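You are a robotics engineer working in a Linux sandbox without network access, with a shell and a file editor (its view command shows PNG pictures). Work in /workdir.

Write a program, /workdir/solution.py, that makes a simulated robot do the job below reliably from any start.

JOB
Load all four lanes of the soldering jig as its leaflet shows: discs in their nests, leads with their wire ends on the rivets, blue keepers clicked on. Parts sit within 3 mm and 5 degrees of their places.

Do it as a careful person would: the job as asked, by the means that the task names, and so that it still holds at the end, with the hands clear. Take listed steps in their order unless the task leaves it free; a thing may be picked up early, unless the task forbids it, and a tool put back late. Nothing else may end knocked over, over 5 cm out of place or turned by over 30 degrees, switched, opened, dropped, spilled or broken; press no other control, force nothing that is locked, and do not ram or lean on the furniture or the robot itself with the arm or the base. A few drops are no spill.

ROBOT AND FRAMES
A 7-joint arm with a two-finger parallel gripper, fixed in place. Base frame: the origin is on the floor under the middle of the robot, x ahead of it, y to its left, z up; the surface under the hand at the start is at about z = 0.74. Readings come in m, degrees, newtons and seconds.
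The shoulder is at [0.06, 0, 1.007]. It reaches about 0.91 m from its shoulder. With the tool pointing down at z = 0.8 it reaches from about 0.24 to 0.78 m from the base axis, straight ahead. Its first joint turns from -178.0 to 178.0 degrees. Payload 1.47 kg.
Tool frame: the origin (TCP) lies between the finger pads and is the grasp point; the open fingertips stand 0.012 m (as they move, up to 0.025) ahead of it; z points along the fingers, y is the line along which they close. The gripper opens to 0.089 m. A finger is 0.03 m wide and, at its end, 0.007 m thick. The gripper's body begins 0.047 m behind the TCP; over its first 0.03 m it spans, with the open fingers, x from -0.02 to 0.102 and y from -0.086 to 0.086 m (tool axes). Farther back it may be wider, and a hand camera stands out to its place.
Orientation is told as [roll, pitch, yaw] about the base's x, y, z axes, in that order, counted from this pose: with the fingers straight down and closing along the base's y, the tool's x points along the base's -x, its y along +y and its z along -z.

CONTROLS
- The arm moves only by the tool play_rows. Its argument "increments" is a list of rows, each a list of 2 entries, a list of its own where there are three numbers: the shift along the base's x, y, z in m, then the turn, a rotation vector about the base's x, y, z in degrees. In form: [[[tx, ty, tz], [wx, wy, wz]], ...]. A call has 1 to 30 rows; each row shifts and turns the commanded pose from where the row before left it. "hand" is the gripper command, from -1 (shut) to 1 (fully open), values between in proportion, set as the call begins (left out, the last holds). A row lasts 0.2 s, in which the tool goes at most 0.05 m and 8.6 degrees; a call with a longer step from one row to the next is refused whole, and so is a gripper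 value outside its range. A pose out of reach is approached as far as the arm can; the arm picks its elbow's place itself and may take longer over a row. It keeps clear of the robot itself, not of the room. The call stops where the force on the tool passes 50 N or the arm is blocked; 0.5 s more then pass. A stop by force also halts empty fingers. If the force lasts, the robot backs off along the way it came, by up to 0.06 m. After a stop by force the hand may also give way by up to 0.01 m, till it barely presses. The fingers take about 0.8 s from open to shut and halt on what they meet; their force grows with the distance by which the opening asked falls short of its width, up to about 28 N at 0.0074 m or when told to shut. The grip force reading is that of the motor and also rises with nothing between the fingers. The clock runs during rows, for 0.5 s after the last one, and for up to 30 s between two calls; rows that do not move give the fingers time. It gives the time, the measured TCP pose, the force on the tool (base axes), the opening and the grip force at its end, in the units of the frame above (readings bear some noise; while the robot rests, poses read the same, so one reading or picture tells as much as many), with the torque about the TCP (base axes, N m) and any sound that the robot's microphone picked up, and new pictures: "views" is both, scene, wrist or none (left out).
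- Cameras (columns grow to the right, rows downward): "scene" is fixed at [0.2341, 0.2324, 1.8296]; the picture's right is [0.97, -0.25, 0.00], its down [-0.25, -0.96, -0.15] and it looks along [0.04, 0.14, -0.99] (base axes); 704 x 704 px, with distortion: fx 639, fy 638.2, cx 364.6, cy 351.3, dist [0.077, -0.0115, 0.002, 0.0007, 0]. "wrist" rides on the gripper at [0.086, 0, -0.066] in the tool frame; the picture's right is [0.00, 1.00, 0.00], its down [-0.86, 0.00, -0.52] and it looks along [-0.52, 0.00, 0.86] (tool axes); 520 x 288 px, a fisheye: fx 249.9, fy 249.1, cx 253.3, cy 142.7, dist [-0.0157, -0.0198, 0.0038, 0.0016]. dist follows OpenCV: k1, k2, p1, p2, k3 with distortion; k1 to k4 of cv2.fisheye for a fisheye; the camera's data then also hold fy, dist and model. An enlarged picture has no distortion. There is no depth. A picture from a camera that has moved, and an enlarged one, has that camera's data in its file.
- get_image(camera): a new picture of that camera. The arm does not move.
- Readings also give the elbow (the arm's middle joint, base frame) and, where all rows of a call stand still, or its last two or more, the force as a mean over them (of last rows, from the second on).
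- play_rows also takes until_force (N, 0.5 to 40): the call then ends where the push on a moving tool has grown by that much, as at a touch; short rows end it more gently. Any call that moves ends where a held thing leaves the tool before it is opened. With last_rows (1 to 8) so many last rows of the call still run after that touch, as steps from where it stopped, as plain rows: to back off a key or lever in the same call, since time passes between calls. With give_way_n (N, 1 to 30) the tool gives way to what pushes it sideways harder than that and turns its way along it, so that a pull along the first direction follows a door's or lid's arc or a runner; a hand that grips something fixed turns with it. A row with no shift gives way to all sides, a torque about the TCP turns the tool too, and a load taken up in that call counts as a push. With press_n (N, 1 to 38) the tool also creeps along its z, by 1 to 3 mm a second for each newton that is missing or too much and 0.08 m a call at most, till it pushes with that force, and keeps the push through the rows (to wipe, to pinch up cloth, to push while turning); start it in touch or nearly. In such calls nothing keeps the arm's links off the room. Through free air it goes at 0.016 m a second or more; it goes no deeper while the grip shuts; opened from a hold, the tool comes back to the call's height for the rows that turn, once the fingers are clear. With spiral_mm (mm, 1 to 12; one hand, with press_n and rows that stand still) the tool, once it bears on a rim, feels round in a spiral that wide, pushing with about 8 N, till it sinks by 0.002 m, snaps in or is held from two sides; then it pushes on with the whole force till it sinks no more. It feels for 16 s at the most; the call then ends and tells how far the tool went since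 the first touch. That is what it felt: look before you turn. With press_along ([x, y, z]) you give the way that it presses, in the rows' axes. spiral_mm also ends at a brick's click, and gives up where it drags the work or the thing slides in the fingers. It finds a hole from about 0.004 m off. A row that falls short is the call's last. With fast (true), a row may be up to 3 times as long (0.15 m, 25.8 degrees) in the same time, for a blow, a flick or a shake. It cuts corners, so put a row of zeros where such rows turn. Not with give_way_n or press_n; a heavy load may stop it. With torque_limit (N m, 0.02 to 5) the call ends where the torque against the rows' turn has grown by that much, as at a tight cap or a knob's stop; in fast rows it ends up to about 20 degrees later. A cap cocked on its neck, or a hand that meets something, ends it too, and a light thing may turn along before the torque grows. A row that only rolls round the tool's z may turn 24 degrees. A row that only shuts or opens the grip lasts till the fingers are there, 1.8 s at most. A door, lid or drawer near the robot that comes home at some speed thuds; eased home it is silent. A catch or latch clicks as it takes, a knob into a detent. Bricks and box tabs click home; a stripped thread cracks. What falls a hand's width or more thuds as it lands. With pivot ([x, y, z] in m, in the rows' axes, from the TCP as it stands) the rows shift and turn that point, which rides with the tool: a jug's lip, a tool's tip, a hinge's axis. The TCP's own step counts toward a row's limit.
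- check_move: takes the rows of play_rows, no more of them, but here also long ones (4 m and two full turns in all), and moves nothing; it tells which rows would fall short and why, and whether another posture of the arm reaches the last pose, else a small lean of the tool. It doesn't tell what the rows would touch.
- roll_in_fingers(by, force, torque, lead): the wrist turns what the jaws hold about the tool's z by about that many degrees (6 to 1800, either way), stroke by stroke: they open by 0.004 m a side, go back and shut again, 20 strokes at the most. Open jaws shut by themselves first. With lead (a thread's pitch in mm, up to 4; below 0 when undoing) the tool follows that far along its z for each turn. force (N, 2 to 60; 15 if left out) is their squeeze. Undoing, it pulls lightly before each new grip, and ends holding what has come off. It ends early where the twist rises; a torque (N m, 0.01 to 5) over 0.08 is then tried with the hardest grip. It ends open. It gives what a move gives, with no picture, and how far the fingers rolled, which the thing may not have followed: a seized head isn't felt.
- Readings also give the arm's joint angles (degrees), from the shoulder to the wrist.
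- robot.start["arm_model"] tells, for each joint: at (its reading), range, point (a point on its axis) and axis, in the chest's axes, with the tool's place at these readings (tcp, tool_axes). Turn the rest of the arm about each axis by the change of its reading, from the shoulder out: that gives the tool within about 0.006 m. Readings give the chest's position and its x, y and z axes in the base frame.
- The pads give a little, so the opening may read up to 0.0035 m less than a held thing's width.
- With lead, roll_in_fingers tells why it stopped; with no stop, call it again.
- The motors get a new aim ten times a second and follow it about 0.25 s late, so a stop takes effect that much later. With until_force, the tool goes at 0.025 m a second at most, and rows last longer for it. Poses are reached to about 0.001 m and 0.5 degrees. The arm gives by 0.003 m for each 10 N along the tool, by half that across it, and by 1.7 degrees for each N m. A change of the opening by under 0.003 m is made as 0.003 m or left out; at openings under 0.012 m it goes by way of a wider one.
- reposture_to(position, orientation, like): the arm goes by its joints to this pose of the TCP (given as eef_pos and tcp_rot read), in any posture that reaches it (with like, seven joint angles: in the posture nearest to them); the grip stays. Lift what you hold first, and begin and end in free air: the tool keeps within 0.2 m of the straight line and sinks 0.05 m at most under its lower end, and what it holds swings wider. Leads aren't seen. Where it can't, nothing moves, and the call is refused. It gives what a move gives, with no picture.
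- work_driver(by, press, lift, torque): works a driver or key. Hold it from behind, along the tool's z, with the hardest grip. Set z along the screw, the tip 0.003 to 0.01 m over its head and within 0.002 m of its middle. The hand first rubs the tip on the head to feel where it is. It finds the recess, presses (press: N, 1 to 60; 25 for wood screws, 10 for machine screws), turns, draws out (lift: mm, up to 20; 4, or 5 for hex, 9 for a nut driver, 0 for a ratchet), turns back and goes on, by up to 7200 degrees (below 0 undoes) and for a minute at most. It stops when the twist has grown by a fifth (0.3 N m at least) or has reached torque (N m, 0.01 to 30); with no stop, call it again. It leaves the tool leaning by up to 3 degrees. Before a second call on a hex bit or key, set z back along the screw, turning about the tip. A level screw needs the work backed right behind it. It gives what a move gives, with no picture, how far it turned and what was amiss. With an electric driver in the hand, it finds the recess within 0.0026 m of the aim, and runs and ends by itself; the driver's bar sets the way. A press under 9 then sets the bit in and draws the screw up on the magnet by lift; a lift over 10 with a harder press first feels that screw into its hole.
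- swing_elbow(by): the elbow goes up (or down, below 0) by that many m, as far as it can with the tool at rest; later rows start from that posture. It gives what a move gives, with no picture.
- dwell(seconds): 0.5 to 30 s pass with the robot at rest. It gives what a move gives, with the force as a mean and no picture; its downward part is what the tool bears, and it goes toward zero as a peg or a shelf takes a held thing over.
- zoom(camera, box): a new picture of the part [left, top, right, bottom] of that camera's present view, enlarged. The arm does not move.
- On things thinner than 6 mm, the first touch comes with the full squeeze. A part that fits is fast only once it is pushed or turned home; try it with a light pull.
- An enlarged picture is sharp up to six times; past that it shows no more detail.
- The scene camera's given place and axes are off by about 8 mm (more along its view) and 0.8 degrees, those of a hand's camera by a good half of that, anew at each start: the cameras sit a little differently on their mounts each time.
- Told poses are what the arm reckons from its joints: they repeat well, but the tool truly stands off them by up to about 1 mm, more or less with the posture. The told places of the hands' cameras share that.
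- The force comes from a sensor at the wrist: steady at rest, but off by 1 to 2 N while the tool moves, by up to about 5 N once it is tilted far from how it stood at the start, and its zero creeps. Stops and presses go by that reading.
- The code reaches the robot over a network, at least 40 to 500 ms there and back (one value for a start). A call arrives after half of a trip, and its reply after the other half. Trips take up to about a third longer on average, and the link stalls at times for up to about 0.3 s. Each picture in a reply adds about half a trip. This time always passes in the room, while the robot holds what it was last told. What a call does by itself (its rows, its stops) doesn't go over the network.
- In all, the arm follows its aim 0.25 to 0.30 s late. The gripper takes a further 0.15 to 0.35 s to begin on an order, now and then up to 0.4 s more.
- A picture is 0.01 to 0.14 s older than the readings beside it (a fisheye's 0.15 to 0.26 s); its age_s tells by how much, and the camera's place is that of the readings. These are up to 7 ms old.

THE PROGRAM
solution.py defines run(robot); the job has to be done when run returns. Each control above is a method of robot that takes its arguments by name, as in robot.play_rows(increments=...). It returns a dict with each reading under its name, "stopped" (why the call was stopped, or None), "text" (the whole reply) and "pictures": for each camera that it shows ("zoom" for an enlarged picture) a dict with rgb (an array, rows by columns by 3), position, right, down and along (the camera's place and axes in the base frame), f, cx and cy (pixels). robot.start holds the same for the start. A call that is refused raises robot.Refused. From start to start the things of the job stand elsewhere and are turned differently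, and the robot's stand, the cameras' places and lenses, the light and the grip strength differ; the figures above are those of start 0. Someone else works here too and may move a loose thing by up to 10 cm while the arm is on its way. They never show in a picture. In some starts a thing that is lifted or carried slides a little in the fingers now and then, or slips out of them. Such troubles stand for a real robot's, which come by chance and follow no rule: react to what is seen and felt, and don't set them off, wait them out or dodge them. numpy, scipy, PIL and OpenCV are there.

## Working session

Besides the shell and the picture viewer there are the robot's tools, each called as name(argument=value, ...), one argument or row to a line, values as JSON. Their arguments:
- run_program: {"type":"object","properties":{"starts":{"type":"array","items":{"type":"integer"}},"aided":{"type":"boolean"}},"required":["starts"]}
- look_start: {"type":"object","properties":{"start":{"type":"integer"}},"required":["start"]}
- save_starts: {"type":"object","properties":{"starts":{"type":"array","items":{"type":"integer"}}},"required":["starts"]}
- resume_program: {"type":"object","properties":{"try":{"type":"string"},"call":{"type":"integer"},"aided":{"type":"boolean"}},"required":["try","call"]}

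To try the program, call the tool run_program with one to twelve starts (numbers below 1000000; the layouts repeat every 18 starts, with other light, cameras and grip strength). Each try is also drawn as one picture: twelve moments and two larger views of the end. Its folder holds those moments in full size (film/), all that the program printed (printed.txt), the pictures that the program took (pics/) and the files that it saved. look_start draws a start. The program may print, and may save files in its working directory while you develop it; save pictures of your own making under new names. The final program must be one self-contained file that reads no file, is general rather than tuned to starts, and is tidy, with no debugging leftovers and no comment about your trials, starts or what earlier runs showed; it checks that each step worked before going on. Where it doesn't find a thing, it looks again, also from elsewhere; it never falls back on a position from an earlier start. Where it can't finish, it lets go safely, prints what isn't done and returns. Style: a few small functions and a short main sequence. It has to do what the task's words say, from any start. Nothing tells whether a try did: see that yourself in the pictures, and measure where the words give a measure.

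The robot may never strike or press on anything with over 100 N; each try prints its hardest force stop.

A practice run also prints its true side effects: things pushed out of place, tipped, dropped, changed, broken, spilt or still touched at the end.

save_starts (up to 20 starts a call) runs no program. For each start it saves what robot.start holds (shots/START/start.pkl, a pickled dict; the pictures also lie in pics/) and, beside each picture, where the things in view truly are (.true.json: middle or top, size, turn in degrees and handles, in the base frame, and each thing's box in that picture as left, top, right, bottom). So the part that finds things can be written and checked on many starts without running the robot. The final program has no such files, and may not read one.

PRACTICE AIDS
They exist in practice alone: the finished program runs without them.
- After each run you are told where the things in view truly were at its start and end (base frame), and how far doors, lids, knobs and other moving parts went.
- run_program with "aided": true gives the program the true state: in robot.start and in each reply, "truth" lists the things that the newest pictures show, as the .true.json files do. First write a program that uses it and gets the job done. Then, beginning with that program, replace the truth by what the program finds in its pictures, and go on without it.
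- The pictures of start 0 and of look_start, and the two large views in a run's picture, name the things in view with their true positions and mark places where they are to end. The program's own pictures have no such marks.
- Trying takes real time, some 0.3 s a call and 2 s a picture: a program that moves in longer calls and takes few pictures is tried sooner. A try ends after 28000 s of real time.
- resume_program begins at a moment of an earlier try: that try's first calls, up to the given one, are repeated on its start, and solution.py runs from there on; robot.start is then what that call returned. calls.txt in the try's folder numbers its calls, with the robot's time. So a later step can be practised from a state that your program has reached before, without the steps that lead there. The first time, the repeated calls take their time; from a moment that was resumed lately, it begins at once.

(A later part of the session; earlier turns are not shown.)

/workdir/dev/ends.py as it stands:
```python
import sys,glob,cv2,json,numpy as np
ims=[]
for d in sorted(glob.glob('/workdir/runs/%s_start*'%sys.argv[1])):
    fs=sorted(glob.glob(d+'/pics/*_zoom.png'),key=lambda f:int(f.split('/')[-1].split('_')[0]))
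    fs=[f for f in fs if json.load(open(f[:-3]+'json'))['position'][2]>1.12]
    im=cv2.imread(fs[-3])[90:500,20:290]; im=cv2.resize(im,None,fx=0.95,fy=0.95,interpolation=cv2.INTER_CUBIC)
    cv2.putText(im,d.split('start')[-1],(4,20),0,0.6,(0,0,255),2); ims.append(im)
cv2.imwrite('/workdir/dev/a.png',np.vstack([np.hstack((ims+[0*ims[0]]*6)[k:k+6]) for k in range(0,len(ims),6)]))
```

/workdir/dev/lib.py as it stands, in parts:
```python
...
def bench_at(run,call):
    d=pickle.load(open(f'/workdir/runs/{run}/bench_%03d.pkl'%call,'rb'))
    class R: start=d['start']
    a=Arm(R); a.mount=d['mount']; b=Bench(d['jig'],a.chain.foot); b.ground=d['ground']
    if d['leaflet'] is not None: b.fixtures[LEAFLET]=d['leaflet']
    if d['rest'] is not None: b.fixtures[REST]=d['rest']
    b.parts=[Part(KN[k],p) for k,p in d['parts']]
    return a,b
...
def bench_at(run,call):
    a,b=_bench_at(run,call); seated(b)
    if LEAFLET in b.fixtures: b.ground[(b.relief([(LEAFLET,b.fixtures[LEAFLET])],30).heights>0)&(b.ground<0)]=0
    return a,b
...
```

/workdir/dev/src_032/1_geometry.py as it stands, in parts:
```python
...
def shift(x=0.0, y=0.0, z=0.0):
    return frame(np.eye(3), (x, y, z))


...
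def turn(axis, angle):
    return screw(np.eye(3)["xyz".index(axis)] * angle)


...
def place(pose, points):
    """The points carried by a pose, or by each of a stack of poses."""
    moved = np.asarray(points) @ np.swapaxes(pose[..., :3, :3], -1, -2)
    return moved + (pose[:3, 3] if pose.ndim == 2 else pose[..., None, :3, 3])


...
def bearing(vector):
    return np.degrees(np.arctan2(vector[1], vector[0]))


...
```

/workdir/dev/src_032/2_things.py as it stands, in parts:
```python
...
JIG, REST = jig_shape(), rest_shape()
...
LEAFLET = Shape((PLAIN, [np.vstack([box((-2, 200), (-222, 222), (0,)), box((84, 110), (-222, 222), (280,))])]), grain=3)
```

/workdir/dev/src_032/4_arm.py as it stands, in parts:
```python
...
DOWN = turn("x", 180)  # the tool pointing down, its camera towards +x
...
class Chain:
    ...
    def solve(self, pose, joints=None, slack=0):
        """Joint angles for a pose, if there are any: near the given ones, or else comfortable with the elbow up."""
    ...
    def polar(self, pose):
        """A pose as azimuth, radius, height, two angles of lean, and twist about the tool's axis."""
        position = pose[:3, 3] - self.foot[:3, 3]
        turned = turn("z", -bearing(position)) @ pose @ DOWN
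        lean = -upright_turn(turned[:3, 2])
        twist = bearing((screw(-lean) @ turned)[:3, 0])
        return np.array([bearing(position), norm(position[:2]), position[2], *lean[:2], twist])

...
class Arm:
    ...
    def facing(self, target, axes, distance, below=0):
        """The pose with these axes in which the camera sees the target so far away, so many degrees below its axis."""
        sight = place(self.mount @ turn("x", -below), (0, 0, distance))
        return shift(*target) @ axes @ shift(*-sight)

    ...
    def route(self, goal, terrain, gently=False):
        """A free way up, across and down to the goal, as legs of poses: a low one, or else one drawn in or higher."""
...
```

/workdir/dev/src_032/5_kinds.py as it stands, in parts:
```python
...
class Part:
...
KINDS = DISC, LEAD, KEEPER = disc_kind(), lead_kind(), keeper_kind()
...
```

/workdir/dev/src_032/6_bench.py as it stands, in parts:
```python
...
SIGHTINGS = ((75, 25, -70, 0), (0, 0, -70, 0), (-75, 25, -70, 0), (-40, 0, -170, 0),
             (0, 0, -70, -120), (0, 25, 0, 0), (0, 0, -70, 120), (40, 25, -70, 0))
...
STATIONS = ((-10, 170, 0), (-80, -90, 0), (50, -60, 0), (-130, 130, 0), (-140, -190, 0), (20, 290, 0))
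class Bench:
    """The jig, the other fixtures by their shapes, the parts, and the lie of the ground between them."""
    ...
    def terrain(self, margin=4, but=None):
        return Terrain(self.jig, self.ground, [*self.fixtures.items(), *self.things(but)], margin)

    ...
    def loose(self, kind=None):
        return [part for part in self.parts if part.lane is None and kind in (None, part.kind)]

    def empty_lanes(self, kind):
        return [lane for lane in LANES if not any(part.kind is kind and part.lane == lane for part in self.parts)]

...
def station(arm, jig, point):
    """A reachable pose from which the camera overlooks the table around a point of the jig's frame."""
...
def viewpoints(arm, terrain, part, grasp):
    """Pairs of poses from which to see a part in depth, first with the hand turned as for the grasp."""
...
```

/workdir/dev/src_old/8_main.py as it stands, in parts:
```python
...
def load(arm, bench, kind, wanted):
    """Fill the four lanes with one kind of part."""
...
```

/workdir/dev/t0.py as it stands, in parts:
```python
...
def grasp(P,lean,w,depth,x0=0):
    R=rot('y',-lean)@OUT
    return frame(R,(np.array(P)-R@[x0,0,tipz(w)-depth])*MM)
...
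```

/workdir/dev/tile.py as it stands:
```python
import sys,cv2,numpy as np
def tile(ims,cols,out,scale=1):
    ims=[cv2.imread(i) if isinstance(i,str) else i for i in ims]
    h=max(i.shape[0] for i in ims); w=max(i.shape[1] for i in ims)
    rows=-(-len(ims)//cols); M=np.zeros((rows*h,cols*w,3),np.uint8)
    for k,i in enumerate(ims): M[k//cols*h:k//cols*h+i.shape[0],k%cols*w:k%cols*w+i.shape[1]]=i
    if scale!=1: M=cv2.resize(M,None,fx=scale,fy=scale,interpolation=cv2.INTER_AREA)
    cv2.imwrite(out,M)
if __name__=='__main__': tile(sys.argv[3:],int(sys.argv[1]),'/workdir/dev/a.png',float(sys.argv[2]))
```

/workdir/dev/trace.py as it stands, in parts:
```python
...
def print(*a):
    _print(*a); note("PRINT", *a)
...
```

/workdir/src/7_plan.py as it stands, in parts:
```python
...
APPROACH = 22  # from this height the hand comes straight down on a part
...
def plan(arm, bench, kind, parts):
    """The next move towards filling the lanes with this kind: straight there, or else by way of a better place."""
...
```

run_program(
  starts=[167,168,169,170,171,172,173,174,175,176,177,178],
)

```text
start 167: the program ran to its end; ended at 1351 s after 605 calls; force stops 0; side effects: none; picture: runs/033_start167/film.png
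truly, at the start (base frame, m): black holder disc middle [0.237, 0.203, 0.751], turned -162.0 degrees; straight holder lead middle [0.471, 0.704, 0.755], turned -92.0 degrees; black holder disc middle [0.394, 0.13, 0.751], turned -147.0 degrees; straight holder lead middle [0.463, 0.625, 0.766], turned -105.0 degrees; black holder disc middle [0.427, 0.067, 0.751], turned 96.0 degrees; straight holder lead middle [0.452, 0.584, 0.766], turned -105.0 degrees; black holder disc middle [0.718, 0.104, 0.751], turned -109.0 degrees; straight holder lead middle [0.437, 0.386, 0.757], turned 8.0 degrees; blue keeper middle [0.61, 0.133, 0.747], turned -63.0 degrees; blue keeper middle [0.51, 0.224, 0.747], turned 165.0 degrees; blue keeper middle [0.49, 0.136, 0.747], turned -55.0 degrees; blue keeper middle [0.324, 0.119, 0.747], turned -120.0 degrees
truly, at the end (base frame, m): black holder disc middle [0.56, 0.382, 0.773], turned -180.0 degrees; straight holder lead middle [0.4, 0.329, 0.77], turned -90.0 degrees; black holder disc middle [0.56, 0.33, 0.773], turned -180.0 degrees; straight holder lead middle [0.399, 0.382, 0.77], turned -90.0 degrees; black holder disc middle [0.561, 0.433, 0.773], turned -180.0 degrees; straight holder lead middle [0.4, 0.277, 0.77], turned -90.0 degrees; black holder disc middle [0.56, 0.278, 0.773], turned 180.0 degrees; straight holder lead middle [0.4, 0.433, 0.77], turned -90.0 degrees; blue keeper middle [0.472, 0.433, 0.785], turned 90.0 degrees; blue keeper middle [0.472, 0.277, 0.785], turned -90.0 degrees; blue keeper middle [0.472, 0.381, 0.785], turned 90.0 degrees; blue keeper middle [0.472, 0.329, 0.785], turned 89.0 degrees
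Setback: the disc could not be lifted cleanly.
All four lanes are loaded.

start 168: the program ran to its end; ended at 1066 s after 519 calls; force stops 0; side effects: none; picture: runs/033_start168/film.png
truly, at the start (base frame, m): black holder disc middle [0.718, 0.342, 0.751], turned -59.0 degrees; straight holder lead middle [0.317, 0.435, 0.747], turned 138.0 degrees; black holder disc middle [0.486, 0.086, 0.751], turned 27.0 degrees; straight holder lead middle [0.171, 0.571, 0.761], turned 125.0 degrees; black holder disc middle [0.609, 0.272, 0.751], turned -79.0 degrees; straight holder lead middle [0.234, 0.529, 0.766], turned -46.0 degrees; black holder disc middle [0.54, 0.067, 0.751], turned -34.0 degrees; straight holder lead middle [0.263, 0.498, 0.766], turned -46.0 degrees; blue keeper middle [0.654, 0.333, 0.747], turned -33.0 degrees; blue keeper middle [0.687, 0.395, 0.747], turned 140.0 degrees; blue keeper middle [0.626, 0.193, 0.747], turned 147.0 degrees; blue keeper middle [0.512, 0.142, 0.747], turned 112.0 degrees
truly, at the end (base frame, m): black holder disc middle [0.59, 0.415, 0.773], turned -135.0 degrees; straight holder lead middle [0.366, 0.412, 0.77], turned -45.0 degrees; black holder disc middle [0.516, 0.489, 0.773], turned -135.0 degrees; straight holder lead middle [0.403, 0.376, 0.77], turned -45.0 degrees; black holder disc middle [0.553, 0.452, 0.773], turned -134.0 degrees; straight holder lead middle [0.44, 0.339, 0.77], turned -45.0 degrees; black holder disc middle [0.48, 0.526, 0.773], turned -135.0 degrees; straight holder lead middle [0.476, 0.302, 0.77], turned -45.0 degrees; blue keeper middle [0.453, 0.426, 0.785], turned 135.0 degrees; blue keeper middle [0.527, 0.353, 0.785], turned 135.0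 degrees; blue keeper middle [0.416, 0.463, 0.785], turned 135.0 degrees; blue keeper middle [0.49, 0.39, 0.785], turned 135.0 degrees
All four lanes are loaded.

start 169: the program ran to its end; ended at 1191 s after 510 calls; force stops 0; side effects: none; picture: runs/033_start169/film.png
truly, at the start (base frame, m): black holder disc middle [0.564, -0.187, 0.751], turned -140.0 degrees; straight holder lead middle [0.378, 0.248, 0.766], turned -89.0 degrees; black holder disc middle [0.687, -0.282, 0.751], turned -55.0 degrees; straight holder lead middle [0.379, 0.206, 0.766], turned -89.0 degrees; black holder disc middle [0.379, -0.318, 0.751], turned -35.0 degrees; straight holder lead middle [0.38, 0.164, 0.766], turned -89.0 degrees; black holder disc middle [0.455, -0.288, 0.751], turned -143.0 degrees; straight holder lead middle [0.371, 0.0, 0.757], turned -23.0 degrees; blue keeper middle [0.462, -0.215, 0.747], turned 158.0 degrees; blue keeper middle [0.243, -0.239, 0.747], turned 69.0 degrees; blue keeper middle [0.53, -0.256, 0.747], turned 111.0 degrees; blue keeper middle [0.373, -0.235, 0.747], turned -136.0 degrees; leaflet middle [0.746, 0.041, 0.873], turned -89.0 degrees
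truly, at the end (base frame, m): black holder disc middle [0.561, 0.032, 0.773], turned 180.0 degrees; straight holder lead middle [0.4, -0.071, 0.77], turned -90.0 degrees; black holder disc middle [0.56, -0.124, 0.773], turned 180.0 degrees; straight holder lead middle [0.4, -0.124, 0.77], turned -90.0 degrees; black holder disc middle [0.56, -0.071, 0.773], turned -180.0 degrees; straight holder lead middle [0.4, -0.02, 0.77], turned -90.0 degrees; black holder disc middle [0.561, -0.018, 0.773], turned 177.0 degrees; straight holder lead middle [0.4, 0.032, 0.77], turned -90.0 degrees; blue keeper middle [0.472, -0.071, 0.785], turned 90.0 degrees; blue keeper middle [0.472, -0.019, 0.785], turned 90.0 degrees; blue keeper middle [0.472, 0.033, 0.785], turned 90.0 degrees; blue keeper middle [0.472, -0.123, 0.785], turned -90.0 degrees
All four lanes are loaded.

start 170: the program ran to its end; ended at 1012 s after 524 calls; force stops 0; side effects: none; picture: runs/033_start170/film.png
truly, at the start (base frame, m): black holder disc middle [0.717, 0.306, 0.751], turned -153.0 degrees; straight holder lead middle [0.252, 0.763, 0.747], turned -43.0 degrees; black holder disc middle [0.598, 0.388, 0.751], turned 64.0 degrees; straight holder lead middle [0.275, 0.674, 0.766], turned -39.0 degrees; black holder disc middle [0.519, 0.289, 0.751], turned 172.0 degrees; straight holder lead middle [0.308, 0.647, 0.766], turned -39.0 degrees; black holder disc middle [0.732, 0.4, 0.751], turned 40.0 degrees; straight holder lead middle [0.34, 0.621, 0.766], turned -39.0 degrees; blue keeper middle [0.634, 0.234, 0.747], turned 4.0 degrees; blue keeper middle [0.513, 0.166, 0.747], turned 167.0 degrees; blue keeper middle [0.629, 0.339, 0.747], turned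 37.0 degrees; blue keeper middle [0.577, 0.188, 0.747], turned -94.0 degrees
truly, at the end (base frame, m): black holder disc middle [0.48, 0.597, 0.773], turned -135.0 degrees; straight holder lead middle [0.366, 0.483, 0.77], turned -45.0 degrees; black holder disc middle [0.553, 0.523, 0.773], turned -135.0 degrees; straight holder lead middle [0.476, 0.373, 0.77], turned -45.0 degrees; black holder disc middle [0.516, 0.56, 0.773], turned -135.0 degrees; straight holder lead middle [0.439, 0.409, 0.77], turned -45.0 degrees; black holder disc middle [0.59, 0.487, 0.773], turned -135.0 degrees; straight holder lead middle [0.403, 0.446, 0.77], turned -45.0 degrees; blue keeper middle [0.49, 0.46, 0.785], turned 135.0 degrees; blue keeper middle [0.527, 0.424, 0.785], turned 135.0 degrees; blue keeper middle [0.416, 0.534, 0.785], turned 135.0 degrees; blue keeper middle [0.453, 0.497, 0.785], turned 135.0 degrees
All four lanes are loaded.

start 171: the program ran to its end; ended at 1086 s after 507 calls; force stops 0; side effects: none; picture: runs/033_start171/film.png
truly, at the start (base frame, m): black holder disc middle [0.588, 0.231, 0.751], turned -67.0 degrees; straight holder lead middle [0.395, 0.471, 0.765], turned -23.0 degrees; black holder disc middle [0.574, 0.296, 0.751], turned -128.0 degrees; straight holder lead middle [0.145, 0.657, 0.747], turned 138.0 degrees; black holder disc middle [0.673, 0.37, 0.751], turned 117.0 degrees; straight holder lead middle [0.227, 0.531, 0.766], turned -40.0 degrees; black holder disc middle [0.626, 0.341, 0.751], turned 62.0 degrees; straight holder lead middle [0.259, 0.504, 0.766], turned -40.0 degrees; blue keeper middle [0.455, 0.261, 0.747], turned -143.0 degrees; blue keeper middle [0.679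, 0.293, 0.747], turned 11.0 degrees; blue keeper middle [0.44, 0.156, 0.747], turned -180.0 degrees; blue keeper middle [0.484, 0.215, 0.747], turned -30.0 degrees; lead rest middle [0.189, 0.518, 0.754], turned -40.0 degrees
truly, at the end (base frame, m): black holder disc middle [0.481, 0.525, 0.773], turned -134.0 degrees; straight holder lead middle [0.33, 0.447, 0.77], turned -45.0 degrees; black holder disc middle [0.555, 0.451, 0.773], turned -135.0 degrees; straight holder lead middle [0.441, 0.337, 0.77], turned -45.0 degrees; black holder disc middle [0.444, 0.562, 0.773], turned -135.0 degrees; straight holder lead middle [0.366, 0.41, 0.77], turned -45.0 degrees; black holder disc middle [0.518, 0.488, 0.773], turned -134.0 degrees; straight holder lead middle [0.404, 0.374, 0.77], turned -45.0 degrees; blue keeper middle [0.381, 0.499, 0.785], turned 135.0 degrees; blue keeper middle [0.418, 0.462, 0.785], turned 135.0 degrees; blue keeper middle [0.455, 0.425, 0.785], turned 135.0 degrees; blue keeper middle [0.491, 0.388, 0.785], turned 135.0 degrees
All four lanes are loaded.

start 172: the program ran to its end; ended at 1055 s after 487 calls; force stops 0; side effects: none; picture: runs/033_start172/film.png
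truly, at the start (base frame, m): black holder disc middle [0.611, -0.28, 0.751], turned 109.0 degrees; straight holder lead middle [0.453, 0.308, 0.766], turned -90.0 degrees; black holder disc middle [0.419, -0.223, 0.751], turned 175.0 degrees; straight holder lead middle [0.472, 0.365, 0.747], turned 85.0 degrees; black holder disc middle [0.375, -0.144, 0.751], turned 101.0 degrees; straight holder lead middle [0.453, 0.224, 0.766], turned -90.0 degrees; black holder disc middle [0.529, -0.286, 0.751], turned -112.0 degrees; straight holder lead middle [0.431, 0.13, 0.752], turned 81.0 degrees; blue keeper middle [0.426, -0.164, 0.747], turned -113.0 degrees; blue keeper middle [0.538, -0.233, 0.747], turned 7.0 degrees; blue keeper middle [0.555, -0.168, 0.747], turned -61.0 degrees; blue keeper middle [0.311, -0.249, 0.747], turned 71.0 degrees; leaflet middle [0.777, -0.029, 0.873], turned -88.0 degrees; lead rest middle [0.417, 0.245, 0.754], turned -90.0 degrees
truly, at the end (base frame, m): black holder disc middle [0.611, 0.083, 0.773], turned -180.0 degrees; straight holder lead middle [0.449, -0.021, 0.77], turned -90.0 degrees; black holder disc middle [0.61, -0.021, 0.773], turned -180.0 degrees; straight holder lead middle [0.45, 0.031, 0.77], turned -90.0 degrees; black holder disc middle [0.61, -0.073, 0.773], turned 180.0 degrees; straight holder lead middle [0.45, -0.073, 0.77], turned -90.0 degrees; black holder disc middle [0.611, 0.031, 0.773], turned -180.0 degrees; straight holder lead middle [0.45, 0.083, 0.77], turned -90.0 degrees; blue keeper middle [0.522, -0.073, 0.785], turned -90.0 degrees; blue keeper middle [0.522, 0.083, 0.785], turned 90.0 degrees; blue keeper middle [0.522, -0.021, 0.785], turned 90.0 degrees; blue keeper middle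 [0.522, 0.031, 0.785], turned 90.0 degrees
All four lanes are loaded.

start 173: the program ran to its end; ended at 1139 s after 518 calls; force stops 0; side effects: none; picture: runs/033_start173/film.png
truly, at the start (base frame, m): black holder disc middle [0.603, 0.407, 0.751], turned 5.0 degrees; straight holder lead middle [0.134, 0.676, 0.766], turned -64.0 degrees; black holder disc middle [0.644, 0.361, 0.751], turned 116.0 degrees; straight holder lead middle [0.153, 0.638, 0.766], turned -64.0 degrees; black holder disc middle [0.47, 0.227, 0.751], turned 119.0 degrees; straight holder lead middle [0.172, 0.601, 0.766], turned -64.0 degrees; black holder disc middle [0.456, 0.562, 0.751], turned -48.0 degrees; straight holder lead middle [0.284, 0.508, 0.757], turned -39.0 degrees; blue keeper middle [0.433, 0.289, 0.747], turned -143.0 degrees; blue keeper middle [0.378, 0.223, 0.747], turned 24.0 degrees; blue keeper middle [0.399, 0.137, 0.747], turned -168.0 degrees; blue keeper middle [0.499, 0.324, 0.747], turned -87.0 degrees
truly, at the end (base frame, m): black holder disc middle [0.372, 0.56, 0.773], turned -135.0 degrees; straight holder lead middle [0.37, 0.337, 0.77], turned -45.0 degrees; black holder disc middle [0.446, 0.487, 0.773], turned -135.0 degrees; straight holder lead middle [0.333, 0.374, 0.77], turned -45.0 degrees; black holder disc middle [0.409, 0.524, 0.773], turned -135.0 degrees; straight holder lead middle [0.296, 0.411, 0.77], turned -45.0 degrees; black holder disc middle [0.483, 0.45, 0.773], turned -135.0 degrees; straight holder lead middle [0.259, 0.447, 0.77], turned -45.0 degrees; blue keeper middle [0.31, 0.499, 0.785], turned 135.0 degrees; blue keeper middle [0.421, 0.388, 0.785], turned 135.0 degrees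; blue keeper middle [0.347, 0.462, 0.785], turned 135.0 degrees; blue keeper middle [0.384, 0.425, 0.785], turned 135.0 degrees
Setback: the disc could not be lifted cleanly.
All four lanes are loaded.

start 174: the program ran to its end; ended at 1153 s after 618 calls; force stops 0; side effects: none; picture: runs/033_start174/film.png
truly, at the start (base frame, m): black holder disc middle [0.325, -0.307, 0.751], turned -90.0 degrees; straight holder lead middle [0.465, 0.245, 0.766], turned -81.0 degrees; black holder disc middle [0.597, -0.246, 0.751], turned -82.0 degrees; straight holder lead middle [0.471, 0.203, 0.766], turned -81.0 degrees; black holder disc middle [0.387, -0.353, 0.751], turned -149.0 degrees; straight holder lead middle [0.477, 0.162, 0.766], turned -81.0 degrees; black holder disc middle [0.538, -0.356, 0.751], turned -75.0 degrees; straight holder lead middle [0.481, 0.067, 0.749], turned 106.0 degrees; blue keeper middle [0.542, -0.294, 0.747], turned 21.0 degrees; blue keeper middle [0.658, -0.087, 0.747], turned 96.0 degrees; blue keeper middle [0.39, -0.243, 0.747], turned 11.0 degrees; blue keeper middle [0.648, -0.276, 0.747], turned 14.0 degrees; lead rest middle [0.439, 0.177, 0.754], turned -81.0 degrees
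truly, at the end (base frame, m): black holder disc middle [0.611, -0.173, 0.773], turned 179.0 degrees; straight holder lead middle [0.45, -0.069, 0.77], turned -90.0 degrees; black holder disc middle [0.611, -0.017, 0.773], turned 180.0 degrees; straight holder lead middle [0.45, -0.173, 0.77], turned -90.0 degrees; black holder disc middle [0.611, -0.121, 0.773], turned 180.0 degrees; straight holder lead middle [0.45, -0.121, 0.77], turned -90.0 degrees; black holder disc middle [0.611, -0.069, 0.773], turned 180.0 degrees; straight holder lead middle [0.45, -0.017, 0.77], turned -90.0 degrees; blue keeper middle [0.522, -0.069, 0.785], turned 90.0 degrees; blue keeper middle [0.522, -0.173, 0.785], turned 90.0 degrees; blue keeper middle [0.522, -0.121, 0.785], turned 90.0 degrees; blue keeper middle [0.522, -0.017, 0.785], turned 90.0 degrees
Setback: the lead slipped out of the fingers.
All four lanes are loaded.

start 175: the program ran to its end; ended at 1029 s after 502 calls; force stops 0; side effects: none; picture: runs/033_start175/film.png
truly, at the start (base frame, m): black holder disc middle [0.617, -0.179, 0.751], turned -53.0 degrees; straight holder lead middle [0.457, 0.258, 0.766], turned -90.0 degrees; black holder disc middle [0.612, -0.243, 0.751], turned -137.0 degrees; straight holder lead middle [0.436, 0.317, 0.747], turned 90.0 degrees; black holder disc middle [0.499, -0.21, 0.751], turned -20.0 degrees; straight holder lead middle [0.456, 0.174, 0.766], turned -90.0 degrees; black holder disc middle [0.525, -0.267, 0.751], turned -108.0 degrees; straight holder lead middle [0.435, -0.012, 0.755], turned 156.0 degrees; blue keeper middle [0.306, -0.254, 0.747], turned 163.0 degrees; blue keeper middle [0.305, -0.333, 0.747],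 turned 153.0 degrees; blue keeper middle [0.372, -0.287, 0.747], turned -15.0 degrees; blue keeper middle [0.628, -0.31, 0.747], turned -150.0 degrees; lead rest middle [0.421, 0.196, 0.754], turned -90.0 degrees; leaflet middle [0.783, -0.104, 0.873], turned -94.0 degrees
truly, at the end (base frame, m): black holder disc middle [0.611, -0.123, 0.773], turned -180.0 degrees; straight holder lead middle [0.45, -0.019, 0.77], turned -90.0 degrees; black holder disc middle [0.611, 0.033, 0.773], turned 180.0 degrees; straight holder lead middle [0.45, 0.033, 0.77], turned -90.0 degrees; black holder disc middle [0.611, -0.071, 0.773], turned 180.0 degrees; straight holder lead middle [0.45, -0.071, 0.77], turned -90.0 degrees; black holder disc middle [0.611, -0.019, 0.773], turned 179.0 degrees; straight holder lead middle [0.45, -0.123, 0.77], turned -90.0 degrees; blue keeper middle [0.522, -0.019, 0.785], turned 90.0 degrees; blue keeper middle [0.522, 0.033, 0.785], turned 90.0 degrees; blue keeper middle [0.522, -0.071, 0.785], turned 90.0 degrees; blue keeper middle [0.522, -0.123, 0.785], turned 90.0 degrees
All four lanes are loaded.

start 176: the program ran to its end; ended at 1058 s after 608 calls; force stops 0; side effects: none; picture: runs/033_start176/film.png
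truly, at the start (base frame, m): black holder disc middle [0.399, 0.057, 0.751], turned 65.0 degrees; straight holder lead middle [0.147, 0.57, 0.766], turned -44.0 degrees; black holder disc middle [0.724, 0.376, 0.751], turned -5.0 degrees; straight holder lead middle [0.106, 0.654, 0.747], turned -48.0 degrees; black holder disc middle [0.615, 0.407, 0.751], turned 108.0 degrees; straight holder lead middle [0.208, 0.512, 0.766], turned -44.0 degrees; black holder disc middle [0.531, 0.291, 0.751], turned 19.0 degrees; straight holder lead middle [0.238, 0.482, 0.766], turned -44.0 degrees; blue keeper middle [0.367, 0.107, 0.747], turned 100.0 degrees; blue keeper middle [0.414, 0.202, 0.747], turned 146.0 degrees; blue keeper middle [0.611, 0.252, 0.747], turned -157.0 degrees; blue keeper middle [0.476, 0.246, 0.747], turned -46.0 degrees
truly, at the end (base frame, m): black holder disc middle [0.445, 0.489, 0.773], turned -135.0 degrees; straight holder lead middle [0.404, 0.301, 0.77], turned -45.0 degrees; black holder disc middle [0.519, 0.416, 0.773], turned -134.0 degrees; straight holder lead middle [0.332, 0.376, 0.77], turned -45.0 degrees; black holder disc middle [0.408, 0.526, 0.773], turned -135.0 degrees; straight holder lead middle [0.368, 0.339, 0.77], turned -45.0 degrees; black holder disc middle [0.482, 0.452, 0.773], turned -137.0 degrees; straight holder lead middle [0.295, 0.413, 0.77], turned -45.0 degrees; blue keeper middle [0.456, 0.353, 0.785], turned 135.0 degrees; blue keeper middle [0.419, 0.39, 0.785], turned 135.0 degrees; blue keeper middle [0.346, 0.463, 0.785], turned 135.0 degrees; blue keeper middle [0.383, 0.426, 0.785], turned 135.0 degrees
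Setback: the disc slipped out of the fingers.
Setback: the disc slipped out of the fingers.
Setback: the disc could not be lifted cleanly.
Setback: the disc slipped out of the fingers.
Setback: the disc could not be lifted cleanly.
All four lanes are loaded.

start 177: the program ran to its end; ended at 1029 s after 551 calls; force stops 0; side effects: none; picture: runs/033_start177/film.png
truly, at the start (base frame, m): black holder disc middle [0.721, 0.238, 0.751], turned 10.0 degrees; straight holder lead middle [0.294, 0.506, 0.766], turned -44.0 degrees; black holder disc middle [0.514, 0.064, 0.751], turned -45.0 degrees; straight holder lead middle [0.237, 0.552, 0.747], turned 142.0 degrees; black holder disc middle [0.621, 0.153, 0.751], turned -16.0 degrees; straight holder lead middle [0.355, 0.448, 0.766], turned -44.0 degrees; black holder disc middle [0.591, 0.054, 0.751], turned 119.0 degrees; straight holder lead middle [0.444, 0.433, 0.753], turned 150.0 degrees; blue keeper middle [0.752, 0.332, 0.747], turned -58.0 degrees; blue keeper middle [0.791, 0.253, 0.747], turned -49.0 degrees; blue keeper middle [0.701, 0.155, 0.747], turned -97.0 degrees; blue keeper middle [0.794, 0.166, 0.747], turned 161.0 degrees; lead rest middle [0.315, 0.437, 0.754], turned -44.0 degrees
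truly, at the end (base frame, m): black holder disc middle [0.549, 0.455, 0.773], turned -135.0 degrees; straight holder lead middle [0.546, 0.231, 0.77], turned -45.0 degrees; black holder disc middle [0.623, 0.381, 0.773], turned -136.0 degrees; straight holder lead middle [0.51, 0.268, 0.77], turned -45.0 degrees; black holder disc middle [0.586, 0.418, 0.773], turned -136.0 degrees; straight holder lead middle [0.472, 0.304, 0.77], turned -45.0 degrees; black holder disc middle [0.659, 0.345, 0.773], turned -135.0 degrees; straight holder lead middle [0.436, 0.341, 0.77], turned -45.0 degrees; blue keeper middle [0.561, 0.319, 0.785], turned 135.0 degrees; blue keeper middle [0.524, 0.356, 0.785], turned 135.0 degrees; blue keeper middle [0.487, 0.392, 0.785], turned 135.0 degrees; blue keeper middle [0.598, 0.282, 0.785], turned 135.0 degrees
Setback: the disc slipped out of the fingers.
All four lanes are loaded.

start 178: the program ran to its end; ended at 1073 s after 615 calls; force stops 0; side effects: none; picture: runs/033_start178/film.png
truly, at the start (base frame, m): black holder disc middle [0.491, 0.281, 0.751], turned 129.0 degrees; straight holder lead middle [0.138, 0.573, 0.766], turned -45.0 degrees; black holder disc middle [0.464, 0.233, 0.751], turned -179.0 degrees; straight holder lead middle [0.167, 0.544, 0.766], turned -45.0 degrees; black holder disc middle [0.697, 0.368, 0.751], turned -69.0 degrees; straight holder lead middle [0.197, 0.514, 0.766], turned -45.0 degrees; black holder disc middle [0.578, 0.33, 0.751], turned 170.0 degrees; straight holder lead middle [0.327, 0.504, 0.754], turned 124.0 degrees; blue keeper middle [0.475, 0.129, 0.747], turned 61.0 degrees; blue keeper middle [0.405, 0.085, 0.747], turned -4.0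 degrees; blue keeper middle [0.399, 0.171, 0.747], turned 16.0 degrees; blue keeper middle [0.603, 0.245, 0.747], turned -106.0 degrees; lead rest middle [0.157, 0.504, 0.754], turned -45.0 degrees
truly, at the end (base frame, m): black holder disc middle [0.482, 0.451, 0.773], turned -135.0 degrees; straight holder lead middle [0.331, 0.375, 0.77], turned -45.0 degrees; black holder disc middle [0.445, 0.489, 0.773], turned -135.0 degrees; straight holder lead middle [0.368, 0.338, 0.77], turned -45.0 degrees; black holder disc middle [0.518, 0.416, 0.773], turned -135.0 degrees; straight holder lead middle [0.405, 0.302, 0.77], turned -45.0 degrees; black holder disc middle [0.409, 0.526, 0.773], turned -135.0 degrees; straight holder lead middle [0.295, 0.412, 0.77], turned -45.0 degrees; blue keeper middle [0.383, 0.426, 0.785], turned 135.0 degrees; blue keeper middle [0.419, 0.39, 0.785], turned 135.0 degrees; blue keeper middle [0.456, 0.353, 0.785], turned 135.0 degrees; blue keeper middle [0.346, 0.463, 0.785], turned 135.0 degrees
Setback: the disc is not where it seemed to be.
Setback: the lead slipped out of the fingers.
All four lanes are loaded.
```

```bash
cd /workdir; python3 dev/ends.py 033; ls runs/033_start167 | head
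```

```text
calls.txt
film
film.png
pics
printed.txt
solution.py
```

View /workdir/dev/a.png

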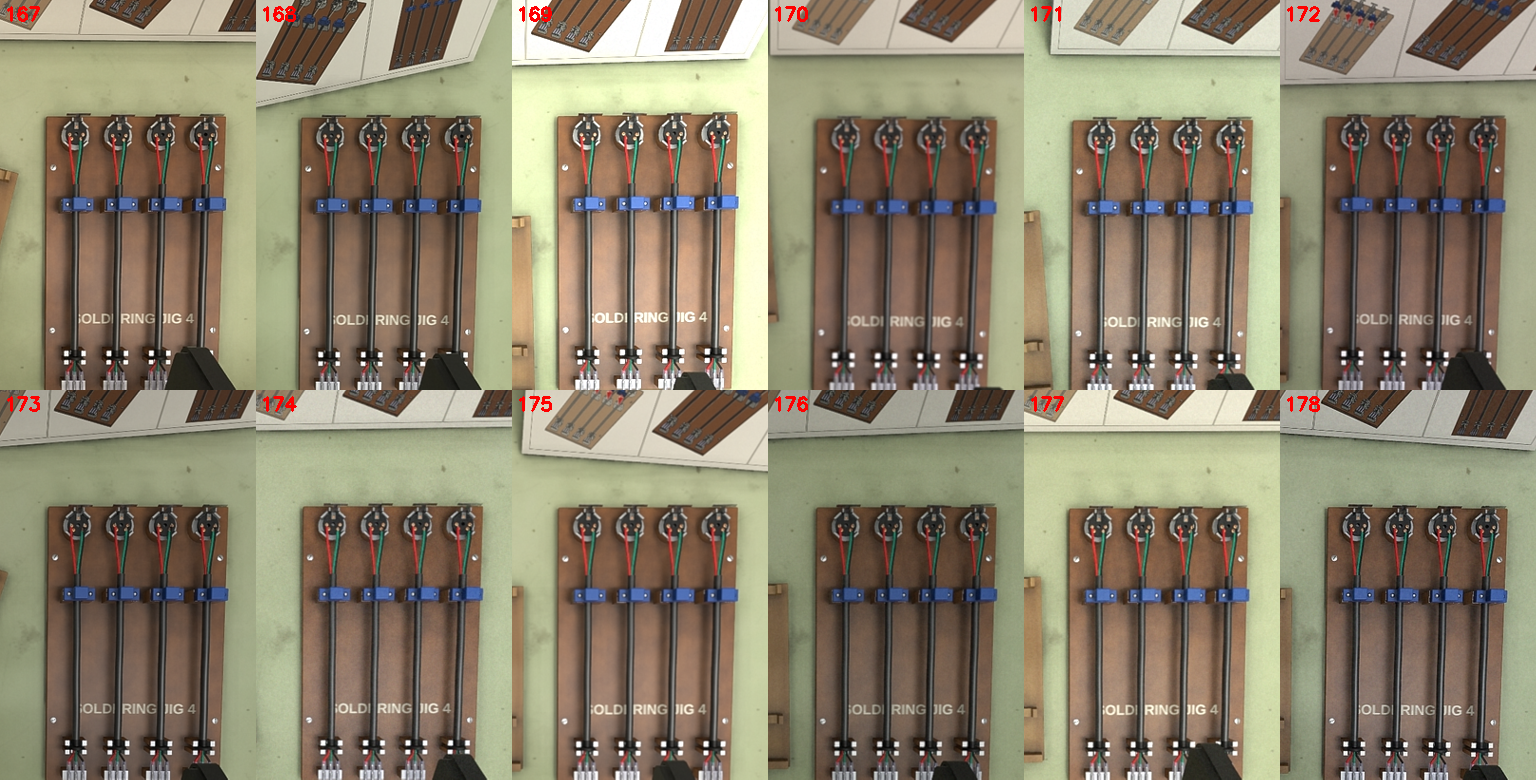

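```bash
cd /workdir; cat dev/lib.py; cat dev/save_bench.py; python3 -c "
import pickle; print(pickle.load(open('dev/layouts.pkl','rb')))"
```

```text
import glob,pickle,json,sys,time,re
sys.path.insert(0,'/workdir/dev')
from tile import tile
exec(''.join(open(f).read() for f in sorted(glob.glob('/workdir/src/[1-9]_*.py'))))
np.set_printoptions(precision=2,suppress=True,linewidth=170)
def draw(view,rgb,things,count=900):
    im=(255*(rgb[:,:,::-1]/255.)**.8).astype('uint8').copy()
    for shape,pose,col in things:
        P,_,_=view.outline(shape,pose,count)
        for u in view.project(P): im[int(round(u[1])),int(round(u[0]))]=col
    return im
import os
def load_run(folder):
    folder=folder if folder.startswith('/') else '/workdir/runs/'+folder
    L=pickle.load(open(folder+'/calls.pkl','rb')); files=iter(sorted(glob.glob(folder+'/pics/*_zoom.png'),key=lambda f:int(f.split('/')[-1].split('_')[0])))
    L[0][2]['pictures']['wrist']['rgb']=np.zeros((288,520,3),'uint8')
    for n,k,v in L:
        if n=='zoom': v['pictures']['zoom']['file']=next(files)
    return L
def picture(v):
    p=dict(v['pictures']['zoom']); p['rgb']=cv2.imread(p['file'])[:,:,::-1].copy(); return p
class Replay:
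    Refused=ValueError
    def __init__(s,folder): s.L=load_run(folder); s.start=s.L[0][2]; s.i=0
    def __getattr__(s,n):
        def f(**k):
            s.i+=1; m,_,v=s.L[s.i]; assert m==n,(s.i,m,n)
            return {**v,'pictures':{'zoom':picture(v)}} if n=='zoom' else v
        return f
def views_of(L,mount=None):
    """call number -> view, with .rgb"""
    class R: start=L[0][2]
    a=Arm(R); out={}; w=89
    for i,(n,k,v) in enumerate(L):
        w=1000*v.get('width',w/1000)
        if n=='zoom':
            p=picture(v); out[i]=View(p,camera_pose(p)@inv(a.told_mount),a.told_mount if mount is None else mount,w); out[i].rgb=p['rgb']
    return a,out
def truth(n): return json.load(open(f'/workdir/shots/{n}/pics/000_scene.true.json'))['things']
def bench_of(n):
    d=pickle.load(open(f'/workdir/dev/bench{n}.pkl','rb'))
    class R: start=d['start']
    a=Arm(R); a.mount=d['mount']; b=Bench(d['jig'],a.chain.foot); b.ground=d['ground']; b.fixtures[LEAFLET]=d['leaflet']
    if d['rest'] is not None: b.fixtures[REST]=d['rest']
    b.parts=[Part({k.name:k for k in (DISC,LEAD,KEEPER)}[k],p) for k,p in d['parts']]
    for p in b.parts:
        flat=lowered(p.kind,p.pose if p.kind is LEAD else righted(p.kind,p.pose,max(p.kind.stances,key=lambda s:s[2]@p.pose[2])),b.jig[2,3])
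        if p.kind is not LEAD or flat[2,3]>p.pose[2,3]: p.pose=flat
    return a,b
def hmap(b):
    h=b.terrain(1).heights; im=cv2.applyColorMap(np.uint8(np.clip(h*3+30,0,255)*(h>=0)),cv2.COLORMAP_TURBO); return np.rot90(im[::-1][60:1060,200:900][::-1],1)[:,::-1].copy()
def pic(run,call):
    return f'/workdir/runs/{run}/pics/%03d_zoom.png'%call
KN={k.name:k for k in KINDS}
_runs={}
def loc_case(run,entry):
    """views of a recorded locate call"""
    if run not in _runs: _runs[run]=load_run(run)
    L=_runs[run]; views=[]
    class R: start=L[0][2]
    a=Arm(R)
    for call,camera,covers in entry['views']:
        p=picture(L[call][2]); w=next(1000*L[i][2]['width'] for i in range(call,-1,-1) if 'width' in L[i][2])
        v=View(p,camera_pose(p)@inv(a.told_mount),a.told_mount,w); v.camera=camera; v.rgb=p['rgb']; v.covers+=[(KN[n].shape,q) for n,q in covers]; views.append(v)
    return views
def locs(run): return pickle.load(open(f'/workdir/runs/{run}/locs.pkl','rb'))
def show_loc(run,call,extra=()):
    e=[e for e in locs(run) if e['call']==call][-1]; V=loc_case(run,e); k=KN[e['kind']]
    T=[(k.shape,p,(0,255,255)) for p in e['exp']]+([(k.shape,e['pose'],(0,255,0))] if e['pose'] is not None else [])
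    print(run,call,k.name,'exp',[round(likeness(k.shape,V,p),2) for p in e['exp']],'found',None if e['pose'] is None else round(likeness(k.shape,V,e['pose']),2))
    return [draw(v,v.rgb,T,500) for v in V]
def raw(run,call):
    if run not in _runs: _runs[run]=load_run(run)
    L=_runs[run]
    while L[call][0]!='zoom': call-=1
    return cv2.imread(L[call][2]['pictures']['zoom']['file'])
def bench_at(run,call):
    d=pickle.load(open(f'/workdir/runs/{run}/bench_%03d.pkl'%call,'rb'))
    class R: start=d['start']
    a=Arm(R); a.mount=d['mount']; b=Bench(d['jig'],a.chain.foot); b.ground=d['ground']
    if d['leaflet'] is not None: b.fixtures[LEAFLET]=d['leaflet']
    if d['rest'] is not None: b.fixtures[REST]=d['rest']
    b.parts=[Part(KN[k],p) for k,p in d['parts']]
    return a,b
def survey_views(run,call,mount,jig,n=4):
    """the n station views up to this call, newest pair first"""
    if run not in _runs: _runs[run]=load_run(run)
    L=_runs[run]
    class R: start=L[0][2]
    a=Arm(R); idx=[i for i in range(call+1) if L[i][0]=='zoom'][-n:]; out=[]
    for pair in (idx[k:k+2] for k in range(0,n,2)):
        V=[]
        for i in pair:
            p=picture(L[i][2]); v=View(p,camera_pose(p)@inv(a.told_mount),mount,89); v.rgb=p['rgb']; V.append(v)
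        seen=refine(JIG,V,jig,(0.15,0.15,0.3,2,2,1))
        for v in V: v.camera=jig@inv(seen)@v.camera
        out=V+out
    return out
def seated(b):
    for p in b.parts:
        for y in LANES:
            for s in p.kind.seats:
                if apart(p.pose,b.jig@shift(y=y)@s)[0]<0.01: p.lane=y
_bench_at=bench_at
def bench_at(run,call):
    a,b=_bench_at(run,call); seated(b)
    if LEAFLET in b.fixtures: b.ground[(b.relief([(LEAFLET,b.fixtures[LEAFLET])],30).heights>0)&(b.ground<0)]=0
    return a,b
def truths(v,b,name=''):
    t=v.get('truth') or []; t=t['things'] if isinstance(t,dict) else t
    return [(x['name'].split()[-1],place(inv(b.jig),1000*np.array(x['centre'])).round().astype(int).tolist(),int(wrap(x['yaw']-bearing(b.jig[:3,0]))),x['tilt']) for x in t if x['name'].endswith(name)]
def cases(kind=None,pat='019'):
    out=[]
    for f in sorted(glob.glob(f'/workdir/runs/{pat}_start*/cases.pkl')):
        run=f.split('/')[-2]
        for c in pickle.load(open(f,'rb')):
            if kind in (None,c['kind']):
                c['run']=run; c['benchcall']=int(sorted(glob.glob(f'/workdir/runs/{run}/bench_*.pkl'))[0][-7:-4]); out.append(c)
    return out
def case_views(c,which='close'): return loc_case(c['run'],dict(views=c[which]))
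def label(im,t): im=im.copy(); cv2.putText(im,str(t),(8,40),0,1.3,(0,255,255),3); return im
def wrap(a): return (a+180)%360-180


def save_bench(arm, bench, name="bench.pkl"):
    import pickle
    start = {**arm.robot.start, "pictures": {"wrist": arm.robot.start["pictures"]["wrist"]}}
    pickle.dump(dict(start=start, mount=arm.mount, jig=bench.jig, ground=bench.ground, leaflet=bench.fixtures.get(LEAFLET), rest=bench.fixtures.get(REST),
                     parts=[(p.kind.name, p.pose) for p in bench.parts]), open(name, "wb"))
{5: ('031_start149', 39), 6: ('031_start150', 39), 7: ('031_start151', 39), 8: ('031_start152', 39), 9: ('031_start153', 39), 10: ('031_start154', 39), 11: ('031_start155', 39), 12: ('031_start156', 39), 13: ('031_start157', 39), 14: ('031_start158', 39), 15: ('031_start159', 39), 16: ('031_start160', 39), 17: ('032_start161', 39), 0: ('032_start162', 39), 1: ('032_start163', 39), 2: ('032_start164', 39), 3: ('032_start165', 39), 4: ('032_start166', 39)}
```

```bash
cd /workdir; cat > dev/stress.py <<'EOF'
exec(open('/workdir/dev/lib.py').read())
LAY=pickle.load(open('/workdir/dev/layouts.pkl','rb'))
B={k:bench_at(*v) for k,v in LAY.items()}
def make(seed):
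    rng=np.random.default_rng(seed)
    for _ in range(500):
        i,j=rng.integers(18,size=2); a,bi=B[i]; _,bj=B[j]
        jig=bi.jig@shift(rng.uniform(-25,25),rng.uniform(-25,25))
        T=jig@inv(bj.jig)
        b=Bench(jig,a.chain.foot); b.ground=np.minimum(bj.ground,0)
        b.fixtures[LEAFLET]=T@bj.fixtures[LEAFLET]
        if REST in bj.fixtures: b.fixtures[REST]=T@bj.fixtures[REST]
        b.parts=[Part(p.kind,T@p.pose) for p in bj.parts if p.kind is LEAD]
        small=[Part(p.kind,T@p.pose) for p in bj.parts if p.kind is not LEAD]
        pos=[p.pose[:3,3] for p in small]
        rng.shuffle(pos)
        for p,q in zip(small,pos):
            h=shift(*place(p.pose,p.kind.heart)); d=q-p.pose[:3,3]; d[2]=0
            p.pose=shift(*d)@h@turn('z',rng.uniform(-180,180))@inv(h)@p.pose
        b.parts+=small
        r=[norm((place(p.pose,p.kind.heart)-a.chain.foot[:3,3]+(60,0,0))[:2]) for p in b.parts]
        if max(r)<850 and min(r)>290 and len(b.parts)==12: return (i,j),a,b
def dry(a,b):
    seq=''; notes=[]
    for point in STATIONS[:2]:
        try: station(a,b.jig,point)
        except Trouble: notes.append('nostation')
    outward=bearing((b.jig-a.chain.foot)[:3,3]); n=0
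    a.aim=station(a,b.jig,STATIONS[1]); a.reading={**a.reading,'joint angles':a.chain.solve(a.aim)}
    for twist,lean,x,y in SIGHTINGS:
        pose=a.facing(place(b.jig,(x,y,0)),turn('z',outward+twist)@turn('y',-lean)@DOWN,290,-8)
        n+=bool(a.route(pose,Bench(b.jig,a.chain.foot).terrain()))
    if n<7: notes.append('sight%d'%n)
    for kind in KINDS:
        for i in range(14):
            if not b.empty_lanes(kind) or not b.loose(kind): break
            m=plan(a,b,kind,b.loose())
            if not m:
                notes.append('FAIL %s %s'%(kind.name,[a.chain.polar(p.pose)[1].round() for p in b.loose(kind)])); break
            if not next(viewpoints(a,b.terrain(),m.part,m.grasp),None): notes.append('noview '+m.part.kind.name)
            if not a.route(shift(z=APPROACH)@m.part.pose@m.grasp.pose,b.terrain(1,but=m.part)): notes.append('noroute '+m.part.kind.name)
            m.part.pose,m.part.lane=m.settled,m.lane; m.part.tries+=1
            seq+=m.part.kind.name[0].upper() if m.lane else m.part.kind.name[0]+('~' if m.way else '')
        if b.empty_lanes(kind): notes.append('OPEN '+kind.name)
    return seq,notes
if __name__=='__main__':
    for seed in range(int(sys.argv[1]),int(sys.argv[2])):
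        t=time.time(); ij,a,b=make(seed)
        print(seed,tuple(map(int,ij)),*dry(a,b),'%.0fs'%(time.time()-t),flush=True)
EOF
export OMP_NUM_THREADS=1 OPENBLAS_NUM_THREADS=1
(timeout 540 python3 dev/stress.py 0 60 > dev/st_a.txt 2>&1 &) ; timeout 540 python3 dev/stress.py 60 120 > dev/st_b.txt 2>&1; cat dev/st_a.txt dev/st_b.txt
```

```text
0 (10, 15) DDDDLLLlLkKkKkKkK [] 12s
1 (8, 9) DDDldDLLLLkKkKkkkKkK [] 12s
2 (15, 4) DDDDLLLLkKkKkKkK [] 10s
3 (14, 1) DDDDLLLLkKkKkkKkK [] 11s
4 (13, 16) DDDDLLLLkKkKkKkK [] 10s
5 (12, 14) DDDdDLLLLkKkKkKkK [] 11s
6 (8, 9) DDldDdDLLLLkKkKkKkkK [] 15s
7 (17, 11) DDDDLLLlLkkKkKkKkK [] 15s
8 (7, 14) DDDdDLLLLkKkkKkKkK [] 13s
9 (7, 15) DDDDLLLLkKkKkKkK [] 11s
10 (13, 17) DDDDLLLLkKkKkKkK [] 11s
11 (2, 2) DDdDdDLLlLlLkKkKkKkK [] 15s
12 (11, 4) DDDDLLLLkKkKkKkK [] 10s
13 (16, 15) DDDDLLLLkKkKkkKkK [] 11s
14 (2, 14) DDDdDLLLLkKkKkKkK [] 12s
15 (16, 12) DDDDLLLLkKkKkkkKkK [] 11s
16 (9, 10) DDDDLLLLKkKkkKkK [] 12s
17 (13, 15) DDDDLLLlLkKkKkKkK [] 12s
18 (16, 7) DDDDLLLLkKkKkKkK [] 10s
19 (10, 7) DDDDLLLLkKkKkKkK [] 11s
20 (11, 14) DDDDLLLLkKkkKkKkK [] 11s
21 (2, 14) DDDDLLLLkKkKkkKkK [] 12s
22 (13, 6) DDDDLLLlLkkKkKkKkK [] 15s
23 (0, 12) DDDDLLLLkKkKkkKkK [] 11s
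24 (11, 5) DDDdDLLLLkKkKkKkK [] 11s
25 (9, 2) DDDDLLLlLkkKkKkKkK [] 13s
26 (15, 8) DDDDLLLLkKkKkKkK [] 10s
27 (0, 12) DDDDLLLLkKkkkKkKkK [] 13s
28 (11, 15) DDDDLLLLkKkKkKkK [] 10s
29 (16, 0) DDDdDLLLLkKkKkKkK [] 11s
30 (1, 4) DDDdkDLLLLkKkKkKkK [] 15s
31 (9, 16) DDDDLLLLkKkkKkKkK [] 14s
32 (1, 9) DDDldDLLLLkKkKkKkK [] 12s
33 (2, 14) DDDDLLLLkKkKkKkK [] 10s
34 (15, 2) DDDDLLLklLkkkKkKkKkK [] 13s
35 (1, 6) DdDDdDLLLLkKkKkkKkK [] 14s
36 (6, 3) DDDDLLLlLkKkKkkKkK [] 12s
37 (2, 12) DDDd~DLLLlLkKkKkKkK [] 33s
38 (4, 8) DDDDLLLLkKkKkKkK [] 9s
39 (17, 9) DDDlDLLLLkKkKkKkK [] 11s
40 (10, 13) DDDdDLLLLkKkKkKkK [] 10s
41 (11, 17) DDDDLLLLkKkKkKkK [] 9s
42 (1, 13) DDdDdDLLLLkKkKkKkK [] 13s
60 (3, 5) DDDdDLLLLkKkkKkKkK [] 12s
61 (7, 6) DDDDLLLLkKkKkKkK [] 9s
62 (8, 10) DDdDdDLLLLKkkKkKkK [] 12s
63 (8, 10) DDdDdDLLLLKkKkKkK [] 10s
64 (9, 16) DDDDLLLLkkKkkKkKkK [] 13s
65 (3, 0) DDDdDLLLLkKkKkKkK [] 12s
66 (16, 16) DDDdDLLLLkKkKkKkK [] 11s
67 (14, 7) DDDDLLLLkkKkKkKkK [] 11s
68 (8, 8) DDDdDLLLlLkKkKkKkkK [] 12s
69 (0, 10) DDDDLLLLKkKkKkK [] 8s
70 (11, 6) DDDDLLLLkKkKkKkK [] 10s
71 (17, 4) DDDDLLLLkKkKkKkK [] 10s
72 (17, 15) DdDdDdDLLLLkKkkKkKkK [] 16s
73 (14, 8) DDDdDLLLLkKkKkKkK [] 12s
74 (3, 16) DDDDLLLLkKkKkKkK [] 10s
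75 (11, 3) DDDDLLLlLkkKkKkKkK [] 13s
76 (10, 14) DDDDLLLLkkkKkKkKkK [] 15s
77 (3, 12) DDDDLLLlLkKkkkKkkKkkkkk ['OPEN keeper'] 44s
78 (13, 7) DDDDLLLLkKkKkkkKkK [] 12s
79 (12, 16) DDDdDLLLLkKkKkKkK [] 11s
80 (16, 13) DDDDLLLLkKkkkKkKkK [] 13s
81 (11, 12) DDDDLLLLkkKkKkKkK [] 11s
82 (12, 17) DDDDLLLLkKkKkKkK [] 9s
83 (13, 5) DDDdDLLLLkKkKkkKkK [] 11s
84 (11, 13) DDDDLLLLkkkkKkKkKkK [] 17s
85 (12, 0) DDDDLLLLkKkKkKkK [] 11s
86 (17, 11) DDDdDLLLLkkKkkKkKkK [] 15s
87 (11, 10) DDDDLLLLKkKkkKkK [] 10s
88 (9, 3) DDDdDLLLlLkKkKkKkK [] 12s
89 (15, 10) DDDDLLLLKkKkKkkK [] 10s
90 (11, 6) DDDdDLLLLkKkKkKkK [] 11s
91 (13, 5) DDDDLLLLkKkKkKk~kkK [] 25s
92 (8, 10) DDDDLLLLKkKkKkK [] 8s
93 (17, 17) DDDDLLLLkKkKkKkK [] 9s
94 (0, 4) DDDdDLLLLkKkKkKkK [] 11s
95 (8, 9) DDDldDLLLLkkKkKkKkK [] 14s
96 (14, 13) DDDDLLLLkKkKkKkK [] 9s
97 (2, 12) DDDDLLLlLkKkKkKkkK [] 12s
98 (0, 16) DDDdDLLLLkKkKkKkK [] 9s
99 (17, 9) DDDldDLLLLkkKkkKkKkK [] 16s
100 (13, 15) DDDDLLLlLkKkKkKkK [] 11s
101 (15, 12) DDDdDLLLLkKkkKkKkK [] 13s
102 (10, 10) DDDDLLLLKkKkKkK [] 8s
```

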